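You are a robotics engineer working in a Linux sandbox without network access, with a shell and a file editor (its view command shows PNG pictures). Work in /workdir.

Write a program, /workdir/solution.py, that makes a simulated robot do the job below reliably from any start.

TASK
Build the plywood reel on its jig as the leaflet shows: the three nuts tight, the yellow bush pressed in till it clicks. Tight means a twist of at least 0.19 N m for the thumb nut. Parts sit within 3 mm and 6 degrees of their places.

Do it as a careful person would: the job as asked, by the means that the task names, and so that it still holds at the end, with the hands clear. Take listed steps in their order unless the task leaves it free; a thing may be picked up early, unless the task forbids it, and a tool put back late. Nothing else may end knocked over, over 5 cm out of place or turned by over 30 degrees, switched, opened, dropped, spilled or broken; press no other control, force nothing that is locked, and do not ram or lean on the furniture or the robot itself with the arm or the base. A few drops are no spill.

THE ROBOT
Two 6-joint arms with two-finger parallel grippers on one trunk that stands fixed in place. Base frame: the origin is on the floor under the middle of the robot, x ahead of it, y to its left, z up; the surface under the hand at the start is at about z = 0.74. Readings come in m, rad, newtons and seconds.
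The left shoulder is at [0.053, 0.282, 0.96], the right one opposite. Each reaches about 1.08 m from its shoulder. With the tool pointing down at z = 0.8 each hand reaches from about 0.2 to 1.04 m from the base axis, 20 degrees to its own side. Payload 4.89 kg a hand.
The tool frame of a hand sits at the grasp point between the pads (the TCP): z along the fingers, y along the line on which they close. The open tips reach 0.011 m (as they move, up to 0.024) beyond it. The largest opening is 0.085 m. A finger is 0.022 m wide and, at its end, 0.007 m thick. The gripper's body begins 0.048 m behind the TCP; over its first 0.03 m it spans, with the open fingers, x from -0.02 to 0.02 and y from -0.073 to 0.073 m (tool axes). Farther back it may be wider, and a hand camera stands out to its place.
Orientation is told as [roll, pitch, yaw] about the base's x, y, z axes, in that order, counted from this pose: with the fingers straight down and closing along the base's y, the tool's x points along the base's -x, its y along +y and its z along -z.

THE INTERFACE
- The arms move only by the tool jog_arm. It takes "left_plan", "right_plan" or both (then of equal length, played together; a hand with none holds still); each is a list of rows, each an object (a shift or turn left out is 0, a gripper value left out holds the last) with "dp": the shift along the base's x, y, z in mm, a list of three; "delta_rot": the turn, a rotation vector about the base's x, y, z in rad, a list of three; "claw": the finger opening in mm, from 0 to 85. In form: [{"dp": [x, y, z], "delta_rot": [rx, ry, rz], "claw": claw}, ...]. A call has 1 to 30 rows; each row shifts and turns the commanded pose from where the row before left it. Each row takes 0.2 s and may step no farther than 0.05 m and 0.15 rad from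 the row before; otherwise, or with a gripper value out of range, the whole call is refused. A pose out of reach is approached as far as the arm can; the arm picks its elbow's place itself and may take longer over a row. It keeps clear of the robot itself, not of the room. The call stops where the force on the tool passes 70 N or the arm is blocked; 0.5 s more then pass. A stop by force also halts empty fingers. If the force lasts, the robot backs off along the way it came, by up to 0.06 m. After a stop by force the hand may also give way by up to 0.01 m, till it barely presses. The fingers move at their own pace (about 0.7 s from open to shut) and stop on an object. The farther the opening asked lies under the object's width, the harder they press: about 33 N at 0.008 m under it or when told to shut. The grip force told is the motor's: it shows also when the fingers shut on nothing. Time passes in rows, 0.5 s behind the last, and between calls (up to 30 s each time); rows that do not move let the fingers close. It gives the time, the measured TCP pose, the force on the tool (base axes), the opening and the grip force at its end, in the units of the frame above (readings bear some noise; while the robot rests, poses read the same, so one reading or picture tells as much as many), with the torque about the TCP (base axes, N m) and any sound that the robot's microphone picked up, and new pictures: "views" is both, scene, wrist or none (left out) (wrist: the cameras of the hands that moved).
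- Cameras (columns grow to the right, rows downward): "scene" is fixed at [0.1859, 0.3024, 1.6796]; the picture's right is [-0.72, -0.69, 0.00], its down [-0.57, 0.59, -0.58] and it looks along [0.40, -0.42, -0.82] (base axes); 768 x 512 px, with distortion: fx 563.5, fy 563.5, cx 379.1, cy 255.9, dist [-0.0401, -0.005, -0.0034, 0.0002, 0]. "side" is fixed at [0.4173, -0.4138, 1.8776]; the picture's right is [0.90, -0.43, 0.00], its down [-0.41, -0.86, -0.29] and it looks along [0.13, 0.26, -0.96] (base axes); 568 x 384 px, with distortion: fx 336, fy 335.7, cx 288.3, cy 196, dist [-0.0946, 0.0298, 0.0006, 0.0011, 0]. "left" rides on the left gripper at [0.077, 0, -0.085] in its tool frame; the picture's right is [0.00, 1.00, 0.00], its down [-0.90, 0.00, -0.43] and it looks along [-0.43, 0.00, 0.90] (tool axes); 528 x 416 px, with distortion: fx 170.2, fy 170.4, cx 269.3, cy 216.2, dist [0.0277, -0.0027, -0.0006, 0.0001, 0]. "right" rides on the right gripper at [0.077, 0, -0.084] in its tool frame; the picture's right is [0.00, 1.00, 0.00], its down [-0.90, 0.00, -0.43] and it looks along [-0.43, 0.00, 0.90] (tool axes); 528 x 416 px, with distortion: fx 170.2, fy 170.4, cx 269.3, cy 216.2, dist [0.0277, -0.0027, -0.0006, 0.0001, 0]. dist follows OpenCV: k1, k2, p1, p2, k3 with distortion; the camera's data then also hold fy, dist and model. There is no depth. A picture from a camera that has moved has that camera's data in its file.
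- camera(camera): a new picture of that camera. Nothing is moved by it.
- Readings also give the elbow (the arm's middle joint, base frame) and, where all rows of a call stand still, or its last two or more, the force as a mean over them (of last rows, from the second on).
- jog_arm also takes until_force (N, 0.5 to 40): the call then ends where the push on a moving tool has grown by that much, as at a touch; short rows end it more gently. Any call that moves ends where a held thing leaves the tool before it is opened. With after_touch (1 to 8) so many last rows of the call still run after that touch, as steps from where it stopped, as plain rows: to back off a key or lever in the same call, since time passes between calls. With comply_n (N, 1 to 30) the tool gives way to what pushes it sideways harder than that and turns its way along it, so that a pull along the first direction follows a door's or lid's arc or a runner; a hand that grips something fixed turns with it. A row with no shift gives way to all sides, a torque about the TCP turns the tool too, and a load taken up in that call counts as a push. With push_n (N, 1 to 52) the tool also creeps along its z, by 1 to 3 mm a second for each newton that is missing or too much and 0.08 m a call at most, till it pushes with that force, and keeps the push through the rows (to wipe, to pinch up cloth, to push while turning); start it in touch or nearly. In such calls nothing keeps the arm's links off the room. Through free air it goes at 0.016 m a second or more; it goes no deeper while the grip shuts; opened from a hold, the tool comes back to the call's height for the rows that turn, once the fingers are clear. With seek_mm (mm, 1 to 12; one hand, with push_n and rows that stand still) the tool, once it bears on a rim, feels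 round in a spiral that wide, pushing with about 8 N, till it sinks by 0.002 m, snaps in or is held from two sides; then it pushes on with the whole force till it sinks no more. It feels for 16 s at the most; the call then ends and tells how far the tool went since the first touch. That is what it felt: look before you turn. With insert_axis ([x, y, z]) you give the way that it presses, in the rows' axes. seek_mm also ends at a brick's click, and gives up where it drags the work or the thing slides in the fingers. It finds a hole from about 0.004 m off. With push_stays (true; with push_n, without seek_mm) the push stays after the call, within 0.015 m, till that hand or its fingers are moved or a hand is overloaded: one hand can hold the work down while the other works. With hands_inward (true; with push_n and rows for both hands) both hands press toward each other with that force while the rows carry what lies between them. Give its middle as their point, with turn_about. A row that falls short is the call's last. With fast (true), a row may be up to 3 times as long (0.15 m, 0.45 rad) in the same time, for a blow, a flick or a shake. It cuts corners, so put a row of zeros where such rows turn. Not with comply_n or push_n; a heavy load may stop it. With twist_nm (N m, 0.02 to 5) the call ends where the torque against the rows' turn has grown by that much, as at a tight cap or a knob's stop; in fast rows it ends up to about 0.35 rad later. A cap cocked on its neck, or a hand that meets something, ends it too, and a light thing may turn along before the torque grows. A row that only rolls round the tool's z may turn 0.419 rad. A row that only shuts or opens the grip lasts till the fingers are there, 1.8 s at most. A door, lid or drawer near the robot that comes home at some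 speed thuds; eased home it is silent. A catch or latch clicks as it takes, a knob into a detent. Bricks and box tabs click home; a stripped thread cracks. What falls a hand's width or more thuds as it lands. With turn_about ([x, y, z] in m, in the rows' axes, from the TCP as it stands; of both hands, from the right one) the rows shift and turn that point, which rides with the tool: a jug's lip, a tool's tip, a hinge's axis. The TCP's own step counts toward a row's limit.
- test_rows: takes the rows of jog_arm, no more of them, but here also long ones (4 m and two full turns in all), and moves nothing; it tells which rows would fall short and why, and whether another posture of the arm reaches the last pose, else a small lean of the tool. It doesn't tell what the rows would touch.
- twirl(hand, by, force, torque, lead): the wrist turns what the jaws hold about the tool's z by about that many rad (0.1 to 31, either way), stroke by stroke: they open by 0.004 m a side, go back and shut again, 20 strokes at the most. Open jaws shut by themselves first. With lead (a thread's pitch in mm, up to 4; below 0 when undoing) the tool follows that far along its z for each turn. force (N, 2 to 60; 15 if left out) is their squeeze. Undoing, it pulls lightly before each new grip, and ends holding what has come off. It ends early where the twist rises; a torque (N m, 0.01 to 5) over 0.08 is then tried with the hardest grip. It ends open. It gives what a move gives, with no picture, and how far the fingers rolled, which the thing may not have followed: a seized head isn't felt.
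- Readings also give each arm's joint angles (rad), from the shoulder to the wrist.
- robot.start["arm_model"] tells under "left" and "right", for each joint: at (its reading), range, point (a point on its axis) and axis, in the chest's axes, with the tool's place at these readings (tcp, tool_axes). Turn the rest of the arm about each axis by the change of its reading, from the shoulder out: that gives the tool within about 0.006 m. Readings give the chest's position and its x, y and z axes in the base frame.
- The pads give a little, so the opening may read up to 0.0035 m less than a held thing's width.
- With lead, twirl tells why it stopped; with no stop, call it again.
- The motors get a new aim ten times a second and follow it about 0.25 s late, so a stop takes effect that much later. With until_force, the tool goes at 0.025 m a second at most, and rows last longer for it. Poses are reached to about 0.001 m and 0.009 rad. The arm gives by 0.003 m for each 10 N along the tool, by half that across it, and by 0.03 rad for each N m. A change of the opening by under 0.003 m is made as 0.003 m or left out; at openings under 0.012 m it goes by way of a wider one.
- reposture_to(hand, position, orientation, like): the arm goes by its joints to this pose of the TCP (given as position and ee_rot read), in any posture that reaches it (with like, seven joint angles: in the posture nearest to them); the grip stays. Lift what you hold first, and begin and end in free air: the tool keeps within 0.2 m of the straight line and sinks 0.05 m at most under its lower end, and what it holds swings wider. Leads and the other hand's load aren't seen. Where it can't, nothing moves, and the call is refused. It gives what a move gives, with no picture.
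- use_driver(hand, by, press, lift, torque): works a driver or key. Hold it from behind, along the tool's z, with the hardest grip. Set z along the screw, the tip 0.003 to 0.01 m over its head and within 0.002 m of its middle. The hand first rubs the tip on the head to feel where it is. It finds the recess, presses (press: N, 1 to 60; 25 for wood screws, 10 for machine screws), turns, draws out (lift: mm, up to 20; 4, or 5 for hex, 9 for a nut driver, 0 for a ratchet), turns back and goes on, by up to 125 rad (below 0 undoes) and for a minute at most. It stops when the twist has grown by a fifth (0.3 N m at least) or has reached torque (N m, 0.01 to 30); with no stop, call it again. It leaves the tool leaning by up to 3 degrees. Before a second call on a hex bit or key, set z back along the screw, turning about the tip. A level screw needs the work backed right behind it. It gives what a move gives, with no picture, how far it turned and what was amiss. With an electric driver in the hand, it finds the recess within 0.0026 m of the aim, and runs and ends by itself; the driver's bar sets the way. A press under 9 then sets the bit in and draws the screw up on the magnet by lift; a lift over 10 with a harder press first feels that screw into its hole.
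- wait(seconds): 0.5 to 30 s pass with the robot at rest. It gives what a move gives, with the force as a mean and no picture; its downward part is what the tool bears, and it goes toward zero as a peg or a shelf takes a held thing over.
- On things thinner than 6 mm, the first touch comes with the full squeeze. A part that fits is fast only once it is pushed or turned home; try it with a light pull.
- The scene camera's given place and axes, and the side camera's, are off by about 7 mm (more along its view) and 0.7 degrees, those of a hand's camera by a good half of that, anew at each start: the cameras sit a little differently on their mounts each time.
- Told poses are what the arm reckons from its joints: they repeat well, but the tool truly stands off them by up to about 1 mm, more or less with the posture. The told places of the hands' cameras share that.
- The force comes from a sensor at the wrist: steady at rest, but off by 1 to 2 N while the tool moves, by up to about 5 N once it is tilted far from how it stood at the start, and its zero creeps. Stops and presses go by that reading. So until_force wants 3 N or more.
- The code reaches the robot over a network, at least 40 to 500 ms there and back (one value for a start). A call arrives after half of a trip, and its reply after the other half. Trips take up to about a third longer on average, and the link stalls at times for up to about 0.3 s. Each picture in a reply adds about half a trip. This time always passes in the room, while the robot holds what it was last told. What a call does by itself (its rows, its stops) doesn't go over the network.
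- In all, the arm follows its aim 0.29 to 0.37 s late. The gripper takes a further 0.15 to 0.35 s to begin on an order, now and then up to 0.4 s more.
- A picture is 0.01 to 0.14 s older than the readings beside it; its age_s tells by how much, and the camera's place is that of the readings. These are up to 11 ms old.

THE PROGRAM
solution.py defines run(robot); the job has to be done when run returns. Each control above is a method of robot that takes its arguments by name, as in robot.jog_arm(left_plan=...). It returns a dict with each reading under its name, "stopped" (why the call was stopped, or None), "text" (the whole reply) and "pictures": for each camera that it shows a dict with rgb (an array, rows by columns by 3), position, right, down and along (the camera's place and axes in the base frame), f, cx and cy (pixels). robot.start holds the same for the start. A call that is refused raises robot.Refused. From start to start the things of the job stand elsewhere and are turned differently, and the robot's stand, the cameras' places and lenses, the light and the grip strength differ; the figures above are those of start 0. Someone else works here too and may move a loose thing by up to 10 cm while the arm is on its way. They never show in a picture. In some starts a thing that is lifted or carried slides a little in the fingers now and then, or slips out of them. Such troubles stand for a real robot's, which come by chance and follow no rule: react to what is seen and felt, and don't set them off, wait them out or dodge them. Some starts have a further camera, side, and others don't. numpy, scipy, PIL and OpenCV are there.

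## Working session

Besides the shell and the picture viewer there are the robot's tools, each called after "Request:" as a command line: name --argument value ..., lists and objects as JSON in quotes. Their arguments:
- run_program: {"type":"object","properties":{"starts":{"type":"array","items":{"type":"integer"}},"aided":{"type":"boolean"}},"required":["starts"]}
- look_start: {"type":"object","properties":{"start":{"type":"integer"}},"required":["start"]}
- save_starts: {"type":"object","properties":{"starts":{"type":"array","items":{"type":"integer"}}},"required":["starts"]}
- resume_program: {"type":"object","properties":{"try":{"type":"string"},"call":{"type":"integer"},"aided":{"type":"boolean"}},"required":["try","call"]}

Start 0 reads:
time: 0.0
left_position: [0.6444, 0.2563, 1.0069]
left_ee_rot: [0.0, -0.002, 0.0]
left_wrist_force: [0.0, 0.0, 0.0]
left_moment: [0.0, 0.0, 0.0]
left_opening: 0.0853
left_finger_force: 0.0
left_joint angles: [0.051, 0.281, 0.0, 1.599, 1.881, 1.571, 0.051]
left_elbow: [0.1779, 0.407, 1.3679]
right_position: [0.5166, -0.2173, 1.0839]
right_ee_rot: [0.0, 0.0, -0.002]
right_wrist_force: [0.0, 0.0, 0.0]
right_moment: [0.0, 0.0, 0.0]
right_opening: 0.0853
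right_finger_force: 0.1
right_joint angles: [0.147, -0.014, 0.0, 1.737, 1.723, 1.571, 0.147]
right_elbow: [0.0528, -0.4141, 1.3849]
chest position: [-0.0001, 0.0, 0.9602]
chest axes: [[1.0, -0.0004, 0.0], [0.0004, 1.0, 0.0], [0.0, 0.0, 1.0]]
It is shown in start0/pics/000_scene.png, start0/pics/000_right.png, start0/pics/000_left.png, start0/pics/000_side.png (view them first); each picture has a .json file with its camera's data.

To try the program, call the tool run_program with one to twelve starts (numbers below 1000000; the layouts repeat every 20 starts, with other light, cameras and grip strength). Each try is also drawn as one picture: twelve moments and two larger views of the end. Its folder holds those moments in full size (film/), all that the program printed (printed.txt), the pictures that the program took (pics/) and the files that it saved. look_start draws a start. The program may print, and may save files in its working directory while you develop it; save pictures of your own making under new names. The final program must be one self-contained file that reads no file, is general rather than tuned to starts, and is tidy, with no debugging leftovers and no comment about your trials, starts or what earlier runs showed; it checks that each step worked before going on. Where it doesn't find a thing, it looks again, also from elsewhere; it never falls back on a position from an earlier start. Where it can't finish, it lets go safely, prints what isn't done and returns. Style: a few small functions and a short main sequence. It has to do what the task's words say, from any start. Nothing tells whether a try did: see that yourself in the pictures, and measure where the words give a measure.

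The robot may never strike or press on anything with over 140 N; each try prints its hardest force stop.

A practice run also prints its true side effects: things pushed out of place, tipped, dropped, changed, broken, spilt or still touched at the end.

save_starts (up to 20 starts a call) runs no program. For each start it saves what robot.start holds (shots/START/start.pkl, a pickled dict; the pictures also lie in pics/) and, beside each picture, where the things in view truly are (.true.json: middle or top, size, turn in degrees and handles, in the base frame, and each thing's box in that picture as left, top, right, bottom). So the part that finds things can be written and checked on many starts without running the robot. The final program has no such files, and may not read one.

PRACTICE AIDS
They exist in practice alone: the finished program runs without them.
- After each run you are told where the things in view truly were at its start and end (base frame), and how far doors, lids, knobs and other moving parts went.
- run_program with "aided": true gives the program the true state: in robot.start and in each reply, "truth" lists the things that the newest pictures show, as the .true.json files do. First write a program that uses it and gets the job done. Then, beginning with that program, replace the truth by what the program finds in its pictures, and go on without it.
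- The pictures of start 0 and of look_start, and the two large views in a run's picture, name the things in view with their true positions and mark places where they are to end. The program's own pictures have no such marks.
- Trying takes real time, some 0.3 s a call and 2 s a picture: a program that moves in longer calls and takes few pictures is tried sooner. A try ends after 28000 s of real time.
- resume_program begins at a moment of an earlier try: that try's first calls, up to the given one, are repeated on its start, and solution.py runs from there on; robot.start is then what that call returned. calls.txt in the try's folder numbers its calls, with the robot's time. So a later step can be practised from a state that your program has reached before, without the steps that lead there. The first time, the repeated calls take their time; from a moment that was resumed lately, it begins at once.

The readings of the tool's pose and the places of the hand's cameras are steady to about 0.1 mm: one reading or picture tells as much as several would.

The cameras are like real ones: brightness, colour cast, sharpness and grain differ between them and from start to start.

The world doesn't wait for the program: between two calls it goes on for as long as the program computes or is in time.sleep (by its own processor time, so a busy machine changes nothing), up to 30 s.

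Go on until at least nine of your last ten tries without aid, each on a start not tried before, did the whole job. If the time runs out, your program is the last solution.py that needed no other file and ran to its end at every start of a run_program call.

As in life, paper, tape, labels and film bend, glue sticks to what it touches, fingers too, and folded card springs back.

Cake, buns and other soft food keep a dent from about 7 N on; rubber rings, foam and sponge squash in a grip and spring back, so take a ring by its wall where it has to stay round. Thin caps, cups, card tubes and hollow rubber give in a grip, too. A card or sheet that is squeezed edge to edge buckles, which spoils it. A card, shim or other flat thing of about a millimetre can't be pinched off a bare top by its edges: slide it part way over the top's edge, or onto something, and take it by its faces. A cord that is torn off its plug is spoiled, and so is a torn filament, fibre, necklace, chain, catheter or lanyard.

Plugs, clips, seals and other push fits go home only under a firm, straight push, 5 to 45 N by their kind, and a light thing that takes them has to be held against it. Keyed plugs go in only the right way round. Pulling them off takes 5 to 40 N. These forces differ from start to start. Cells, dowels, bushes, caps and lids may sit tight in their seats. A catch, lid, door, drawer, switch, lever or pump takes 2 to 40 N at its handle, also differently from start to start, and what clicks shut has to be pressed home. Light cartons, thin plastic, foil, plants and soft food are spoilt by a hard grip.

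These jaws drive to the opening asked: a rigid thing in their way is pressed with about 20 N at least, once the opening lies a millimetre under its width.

```bash
cd /workdir; ls -laR . | head -100; cat start0/pics/*.json
```

```text
.:
total 16
drwxr-xr-x  4 agent agent 4096 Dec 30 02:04 .
drwxr-xr-x 22 root  root  4096 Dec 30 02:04 ..
drwxr-xr-x  2 agent agent 4096 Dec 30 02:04 pics
drwxr-xr-x  3 agent agent 4096 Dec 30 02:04 start0

./pics:
total 8
drwxr-xr-x 2 agent agent 4096 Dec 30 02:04 .
drwxr-xr-x 4 agent agent 4096 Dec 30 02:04 ..

./start0:
total 12
drwxr-xr-x 3 agent agent 4096 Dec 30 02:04 .
drwxr-xr-x 4 agent agent 4096 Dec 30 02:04 ..
drwxr-xr-x 2 agent agent 4096 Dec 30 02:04 pics

./start0/pics:
total 1516
drwxr-xr-x 2 agent agent   4096 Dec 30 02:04 .
drwxr-xr-x 3 agent agent   4096 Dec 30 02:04 ..
-rw-r--r-- 1 agent agent    276 Jan  1  1970 000_left.json
-rw-r--r-- 1 agent agent 305085 Jan  1  1970 000_left.png
-rw-r--r-- 1 agent agent    273 Jan  1  1970 000_right.json
-rw-r--r-- 1 agent agent 295740 Jan  1  1970 000_right.png
-rw-r--r-- 1 agent agent    278 Jan  1  1970 000_scene.json
-rw-r--r-- 1 agent agent 549437 Jan  1  1970 000_scene.png
-rw-r--r-- 1 agent agent    276 Jan  1  1970 000_side.json
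-rw-r--r-- 1 agent agent 367947 Jan  1  1970 000_side.png
{"position": [0.5673, 0.2562, 1.0915], "right": [0.0007, 1.0, -0.0002], "down": [0.9023, -0.0006, 0.4309], "along": [0.4309, -0.0004, -0.9023], "f": 170.2, "cx": 269.3, "cy": 216.2, "fy": 170.4, "dist": [0.0277, -0.0027, -0.0006, 0.0001, 0], "model": "radial", "age_s": 0.122}{"position": [0.4392, -0.2176, 1.1688], "right": [0.0017, 1.0, 0.001], "down": [0.9027, -0.002, 0.4302], "along": [0.4302, 0.0002, -0.9027], "f": 170.2, "cx": 269.3, "cy": 216.2, "fy": 170.4, "dist": [0.0277, -0.0027, -0.0006, 0.0001, 0], "model": "radial", "age_s": 0.124}{"position": [0.1859, 0.3024, 1.6796], "right": [-0.7218, -0.6921, 0.0], "down": [-0.5651, 0.5894, -0.5773], "along": [0.3995, -0.4167, -0.8165], "f": 563.5, "cx": 379.1, "cy": 255.9, "fy": 563.5, "dist": [-0.0401, -0.005, -0.0034, 0.0002, 0], "model": "radial", "age_s": 0.115}{"position": [0.4173, -0.4138, 1.8776], "right": [0.9022, -0.4313, 0.0], "down": [-0.4123, -0.8626, -0.293], "along": [0.1264, 0.2644, -0.9561], "f": 336.0, "cx": 288.3, "cy": 196.0, "fy": 335.7, "dist": [-0.0946, 0.0298, 0.0006, 0.0011, 0], "model": "radial", "age_s": 0.107}
```

View /workdir/start0/pics/000_scene.png

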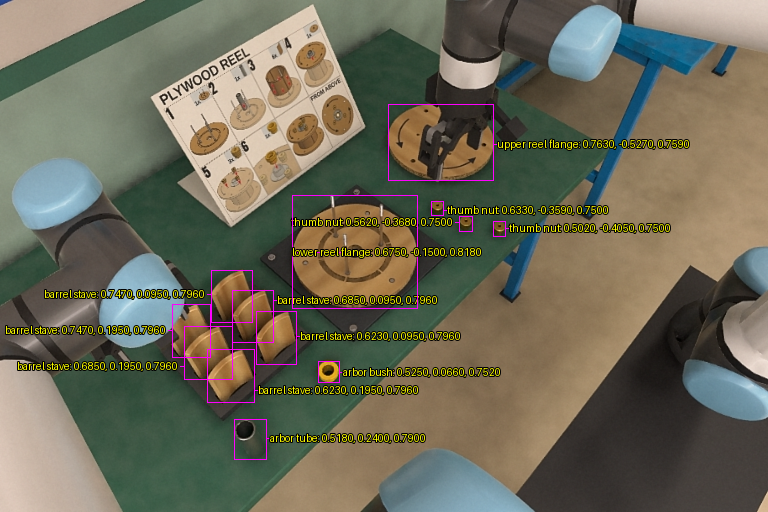

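View /workdir/start0/pics/000_right.png

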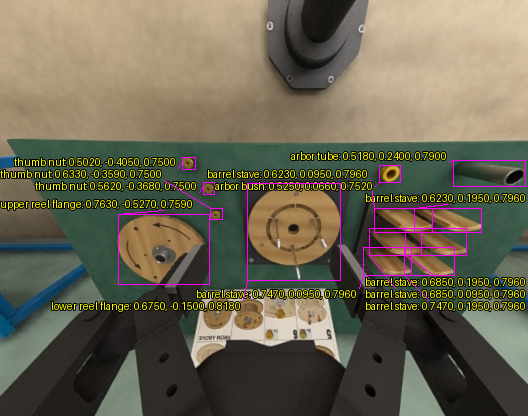

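View /workdir/start0/pics/000_left.png

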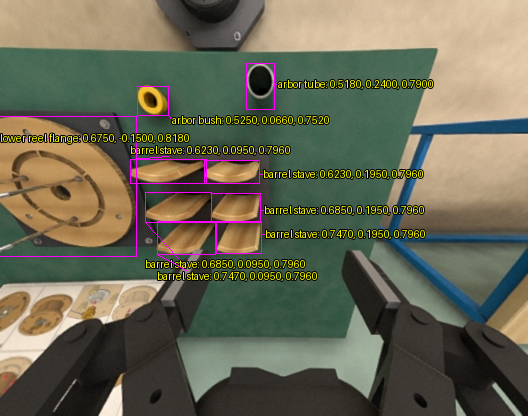

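View /workdir/start0/pics/000_side.png

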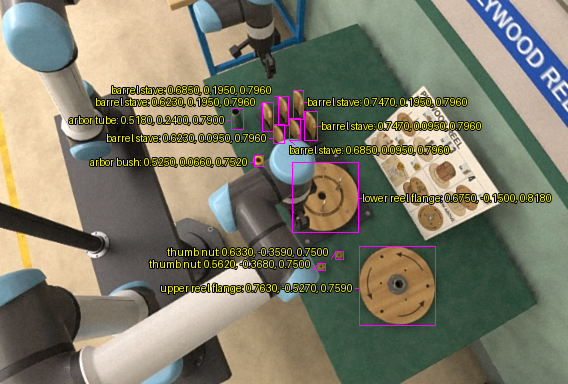

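Request:
save_starts --starts '[0,1,2,3,4,5,6,7,8,9,10,11,12,13,14,15,16,17,18,19]'

```text
shots/0: start.pkl, pics/000_scene.true.json, pics/000_right.true.json, pics/000_left.true.json, pics/000_side.true.json
shots/1: start.pkl, pics/000_scene.true.json, pics/000_right.true.json, pics/000_left.true.json, pics/000_side.true.json
shots/2: start.pkl, pics/000_scene.true.json, pics/000_right.true.json, pics/000_left.true.json, pics/000_side.true.json
shots/3: start.pkl, pics/000_scene.true.json, pics/000_right.true.json, pics/000_left.true.json, pics/000_side.true.json
shots/4: start.pkl, pics/000_scene.true.json, pics/000_right.true.json, pics/000_left.true.json, pics/000_side.true.json
shots/5: start.pkl, pics/000_scene.true.json, pics/000_right.true.json, pics/000_left.true.json, pics/000_side.true.json
shots/6: start.pkl, pics/000_scene.true.json, pics/000_right.true.json, pics/000_left.true.json, pics/000_side.true.json
shots/7: start.pkl, pics/000_scene.true.json, pics/000_right.true.json, pics/000_left.true.json, pics/000_side.true.json
shots/8: start.pkl, pics/000_scene.true.json, pics/000_right.true.json, pics/000_left.true.json, pics/000_side.true.json
shots/9: start.pkl, pics/000_scene.true.json, pics/000_right.true.json, pics/000_left.true.json, pics/000_side.true.json
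shots/10: start.pkl, pics/000_scene.true.json, pics/000_right.true.json, pics/000_left.true.json, pics/000_side.true.json
shots/11: start.pkl, pics/000_scene.true.json, pics/000_right.true.json, pics/000_left.true.json, pics/000_side.true.json
shots/12: start.pkl, pics/000_scene.true.json, pics/000_right.true.json, pics/000_left.true.json, pics/000_side.true.json
shots/13: start.pkl, pics/000_scene.true.json, pics/000_right.true.json, pics/000_left.true.json, pics/000_side.true.json
shots/14: start.pkl, pics/000_scene.true.json, pics/000_right.true.json, pics/000_left.true.json, pics/000_side.true.json
shots/15: start.pkl, pics/000_scene.true.json, pics/000_right.true.json, pics/000_left.true.json, pics/000_side.true.json
shots/16: start.pkl, pics/000_scene.true.json, pics/000_right.true.json, pics/000_left.true.json, pics/000_side.true.json
shots/17: start.pkl, pics/000_scene.true.json, pics/000_right.true.json, pics/000_left.true.json, pics/000_side.true.json
shots/18: start.pkl, pics/000_scene.true.json, pics/000_right.true.json, pics/000_left.true.json, pics/000_side.true.json
shots/19: start.pkl, pics/000_scene.true.json, pics/000_right.true.json, pics/000_left.true.json, pics/000_side.true.json
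```

```bash
cd /workdir; nproc; free -g; python3 -c "import cv2, numpy, scipy; print(cv2.__version__, numpy.__version__, scipy.__version__)"; python3 --version; pip list 2>/dev/null | head -50
```

```text
2
               total        used        free      shared  buff/cache   available
Mem:               3           0           3           0           0           3
Swap:              0           0           0
4.12.0 2.3.5 1.16.1
Python 3.13.15
```

```bash
cd /workdir; ls -la shots/0 shots/0/pics; cat shots/0/pics/000_scene.true.json; echo; python3 -c "
import pickle
s=pickle.load(open('shots/0/start.pkl','rb'))
for k,v in s.items():
    if k=='pictures':
        for n,p in v.items(): print(n,{a:(b if a!='rgb' else b.shape) for a,b in p.items()})
    else: print(k,':',v)
"
```

```text
shots/0:
total 3096
drwxr-xr-x  3 agent agent    4096 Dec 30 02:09 .
drwxr-xr-x 22 agent agent    4096 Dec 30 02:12 ..
drwxr-xr-x  2 agent agent    4096 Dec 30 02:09 pics
-rw-r--r--  1 agent agent 3157326 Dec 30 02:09 start.pkl

shots/0/pics:
total 1528
drwxr-xr-x 2 agent agent   4096 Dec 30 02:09 .
drwxr-xr-x 3 agent agent   4096 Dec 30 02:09 ..
-rw-r--r-- 1 agent agent    276 Jan  1  1970 000_left.json
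-rw-r--r-- 1 agent agent 303029 Jan  1  1970 000_left.png
-rw-r--r-- 1 agent agent   2138 Jan  1  1970 000_left.true.json
-rw-r--r-- 1 agent agent    273 Jan  1  1970 000_right.json
-rw-r--r-- 1 agent agent 292435 Jan  1  1970 000_right.png
-rw-r--r-- 1 agent agent   2256 Jan  1  1970 000_right.true.json
-rw-r--r-- 1 agent agent    278 Jan  1  1970 000_scene.json
-rw-r--r-- 1 agent agent 555368 Jan  1  1970 000_scene.png
-rw-r--r-- 1 agent agent   2256 Jan  1  1970 000_scene.true.json
-rw-r--r-- 1 agent agent    276 Jan  1  1970 000_side.json
-rw-r--r-- 1 agent agent 368080 Jan  1  1970 000_side.png
-rw-r--r-- 1 agent agent   2225 Jan  1  1970 000_side.true.json
{"time_s": 0.0, "things": [{"name": "barrel stave", "centre": [0.623, 0.195, 0.796], "size": [0.018, 0.071, 0.1], "yaw": 0.0, "tilt": 0, "foot_top_z": [0.746, 0.846], "box": [207, 349, 254, 402]}, {"name": "barrel stave", "centre": [0.623, 0.095, 0.796], "size": [0.018, 0.071, 0.1], "yaw": 0.0, "tilt": 0, "foot_top_z": [0.746, 0.846], "box": [256, 311, 296, 364]}, {"name": "barrel stave", "centre": [0.685, 0.195, 0.796], "size": [0.018, 0.071, 0.1], "yaw": 0.0, "tilt": 0, "foot_top_z": [0.746, 0.846], "box": [184, 326, 232, 379]}, {"name": "barrel stave", "centre": [0.685, 0.095, 0.796], "size": [0.018, 0.071, 0.1], "yaw": 0.0, "tilt": 0, "foot_top_z": [0.746, 0.846], "box": [232, 290, 273, 342]}, {"name": "barrel stave", "centre": [0.747, 0.195, 0.796], "size": [0.018, 0.071, 0.1], "yaw": 0.0, "tilt": 0, "foot_top_z": [0.746, 0.846], "box": [172, 304, 210, 357]}, {"name": "barrel stave", "centre": [0.747, 0.095, 0.796], "size": [0.018, 0.071, 0.1], "yaw": 0.0, "tilt": 0, "foot_top_z": [0.746, 0.846], "box": [211, 270, 252, 322]}, {"name": "arbor tube", "centre": [0.518, 0.24, 0.79], "size": [0.032, 0.032, 0.099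], "yaw": 137.0, "tilt": 0, "foot_top_z": [0.74, 0.839], "box": [234, 419, 266, 459]}, {"name": "upper reel flange", "centre": [0.763, -0.527, 0.759], "size": [0.248, 0.248, 0.038], "yaw": -179.0, "tilt": 0, "foot_top_z": [0.74, 0.778], "box": [388, 104, 493, 180]}, {"name": "thumb nut", "centre": [0.562, -0.368, 0.75], "size": [0.025, 0.025, 0.021], "yaw": 157.0, "tilt": 0, "foot_top_z": [0.74, 0.761], "box": [459, 216, 472, 231]}, {"name": "thumb nut", "centre": [0.633, -0.359, 0.75], "size": [0.025, 0.025, 0.021], "yaw": -23.0, "tilt": 0, "foot_top_z": [0.74, 0.761], "box": [431, 201, 443, 215]}, {"name": "thumb nut", "centre": [0.502, -0.405, 0.75], "size": [0.025, 0.025, 0.021], "yaw": -139.0, "tilt": 0, "foot_top_z": [0.74, 0.761], "box": [493, 221, 505, 236]}, {"name": "arbor bush", "centre": [0.525, 0.066, 0.752], "size": [0.036, 0.036, 0.025], "yaw": -97.0, "tilt": 0, "foot_top_z": [0.74, 0.765], "box": [318, 361, 339, 382]}, {"name": "lower reel flange", "centre": [0.675, -0.15, 0.818], "size": [0.248, 0.248, 0.136], "yaw": -90.0, "tilt": 0, "foot_top_z": [0.75, 0.886], "box": [292, 195, 417, 308]}]}
stopped : None
text : time: 0.0
left_position: [0.6444, 0.2563, 1.0069]
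left_ee_rot: [0.0, -0.002, 0.0]
left_wrist_force: [0.0, 0.0, 0.0]
left_moment: [0.0, 0.0, 0.0]
left_opening: 0.0853
left_finger_force: 0.0
left_joint angles: [0.051, 0.281, 0.0, 1.599, 1.881, 1.571, 0.051]
left_elbow: [0.1779, 0.407, 1.3679]
right_position: [0.5166, -0.2173, 1.0839]
right_ee_rot: [0.0, 0.0, -0.002]
right_wrist_force: [0.0, 0.0, 0.0]
right_moment: [0.0, 0.0, 0.0]
right_opening: 0.0853
right_finger_force: 0.1
right_joint angles: [0.147, -0.014, 0.0, 1.737, 1.723, 1.571, 0.147]
right_elbow: [0.0528, -0.4141, 1.3849]
chest position: [-0.0001, 0.0, 0.9602]
chest axes: [[1.0, -0.0004, 0.0], [0.0004, 1.0, 0.0], [0.0, 0.0, 1.0]]
time : 0.0
left_position : [0.6444, 0.2563, 1.0069]
left_ee_rot : [0.0, -0.002, 0.0]
left_wrist_force : [0.0, 0.0, 0.0]
left_moment : [0.0, 0.0, 0.0]
left_opening : 0.0853
left_finger_force : 0.0
left_joint angles : [0.051, 0.281, 0.0, 1.599, 1.881, 1.571, 0.051]
left_elbow : [0.1779, 0.407, 1.3679]
right_position : [0.5166, -0.2173, 1.0839]
right_ee_rot : [0.0, 0.0, -0.002]
right_wrist_force : [0.0, 0.0, 0.0]
right_moment : [0.0, 0.0, 0.0]
right_opening : 0.0853
right_finger_force : 0.1
right_joint angles : [0.147, -0.014, 0.0, 1.737, 1.723, 1.571, 0.147]
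right_elbow : [0.0528, -0.4141, 1.3849]
chest position : [-0.0001, 0.0, 0.9602]
chest axes : [[1.0, -0.0004, 0.0], [0.0004, 1.0, 0.0], [0.0, 0.0, 1.0]]
scene {'position': array([0.1859, 0.3024, 1.6796]), 'right': array([-0.7218, -0.6921,  0.    ]), 'down': array([-0.5651,  0.5894, -0.5773]), 'along': array([ 0.3995, -0.4167, -0.8165]), 'f': 563.5, 'cx': 379.1, 'cy': 255.9, 'fy': 563.5, 'dist': array([-0.0401, -0.005 , -0.0034,  0.0002,  0.    ]), 'model': 'radial', 'age_s': 0.115, 'rgb': (512, 768, 3)}
right {'position': array([ 0.4392, -0.2176,  1.1688]), 'right': array([0.0017, 1.    , 0.001 ]), 'down': array([ 0.9027, -0.002 ,  0.4302]), 'along': array([ 4.302e-01,  2.000e-04, -9.027e-01]), 'f': 170.2, 'cx': 269.3, 'cy': 216.2, 'fy': 170.4, 'dist': array([ 0.0277, -0.0027, -0.0006,  0.0001,  0.    ]), 'model': 'radial', 'age_s': 0.124, 'rgb': (416, 528, 3)}
left {'position': array([0.5673, 0.2562, 1.0915]), 'right': array([ 7.e-04,  1.e+00, -2.e-04]), 'down': array([ 9.023e-01, -6.000e-04,  4.309e-01]), 'along': array([ 4.309e-01, -4.000e-04, -9.023e-01]), 'f': 170.2, 'cx': 269.3, 'cy': 216.2, 'fy': 170.4, 'dist': array([ 0.0277, -0.0027, -0.0006,  0.0001,  0.    ]), 'model': 'radial', 'age_s': 0.122, 'rgb': (416, 528, 3)}
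side {'position': array([ 0.4173, -0.4138,  1.8776]), 'right': array([ 0.9022, -0.4313,  0.    ]), 'down': array([-0.4123, -0.8626, -0.293 ]), 'along': array([ 0.1264,  0.2644, -0.9561]), 'f': 336.0, 'cx': 288.3, 'cy': 196.0, 'fy': 335.7, 'dist': array([-0.0946,  0.0298,  0.0006,  0.0011,  0.    ]), 'model': 'radial', 'age_s': 0.107, 'rgb': (384, 568, 3)}
arm_model : {'left': {'at': [0.04992, 0.28117, 0.0, 1.5989, 1.88112, 1.5701, 0.05009], 'range': [[-2.96706, 2.96706], [-1.65806, 1.95477], [0.0, 0.0], [0.03491, 2.86234], [-1.15192, 4.76475], [-2.96706, 2.96706], [-3.05433, 3.05433]], 'point': [[0.06, 0.42, 0.0], [0.0531, 0.2822, 0.0], [0.0531, 0.2822, 0.0], [0.1774, 0.4071, 0.4083], [0.5504, 0.3885, 0.289], [0.544, 0.2617, 0.289], [0.644, 0.2566, 0.1891]], 'axis': [[0.0, 0.0, -1.0], [0.0499, 0.9988, 0.0], [0.0, 0.0, 0.0], [0.0499, 0.9988, 0.0], [-0.0499, -0.9988, 0.0], [0.9988, -0.0499, 0.0011], [-0.001, 0.0008, 1.0]], 'slides': [False, False, False, False, False, False, False], 'tcp': [0.6441, 0.2565, 0.047], 'tool_axes': [[-1.0, -0.0002, -0.001], [-0.0002, 1.0, -0.0008], [0.001, -0.0008, -1.0]]}, 'right': {'at': [0.14608, -0.01484, 0.0, 1.73678, 1.72229, 1.57045, 0.14661], 'range': [[-2.96706, 2.96706], [-1.65806, 1.95477], [0.0, 0.0], [0.03491, 2.86234], [-1.15192, 4.76475], [-2.96706, 2.96706], [-3.05433, 3.05433]], 'point': [[0.06, -0.42, 0.0], [0.0399, -0.2835, 0.0], [0.0399, -0.2835, 0.0], [0.0528, -0.414, 0.425], [0.4362, -0.3576, 0.3659], [0.4177, -0.2319, 0.3659], [0.5166, -0.2173, 0.2659]], 'axis': [[0.0, 0.0, 1.0], [-0.1456, 0.9893, 0.0], [0.0, 0.0, 0.0], [-0.1456, 0.9893, 0.0], [0.1456, -0.9893, 0.0], [-0.9893, -0.1456, -0.0002], [0.0001, 0.0004, -1.0]], 'slides': [False, False, False, False, False, False, False], 'tcp': [0.5166, -0.2172, 0.1239], 'tool_axes':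 [[-1.0, 0.0005, -0.0001], [0.0005, 1.0, 0.0004], [0.0001, 0.0004, -1.0]]}}
```

```bash
cd /workdir; mkdir -p tmp; python3 -c "
import cv2, numpy as np
ims=[cv2.resize(cv2.imread(f'shots/{i}/pics/000_scene.png'),(480,320),interpolation=cv2.INTER_AREA) for i in range(20)]
for i,im in enumerate(ims): cv2.putText(im,str(i),(5,25),0,0.9,(0,0,255),2)
cv2.imwrite('tmp/all_scene.png',np.vstack([np.hstack(ims[r*4:r*4+4]) for r in range(5)]))
"
```

```text
(no output)
```

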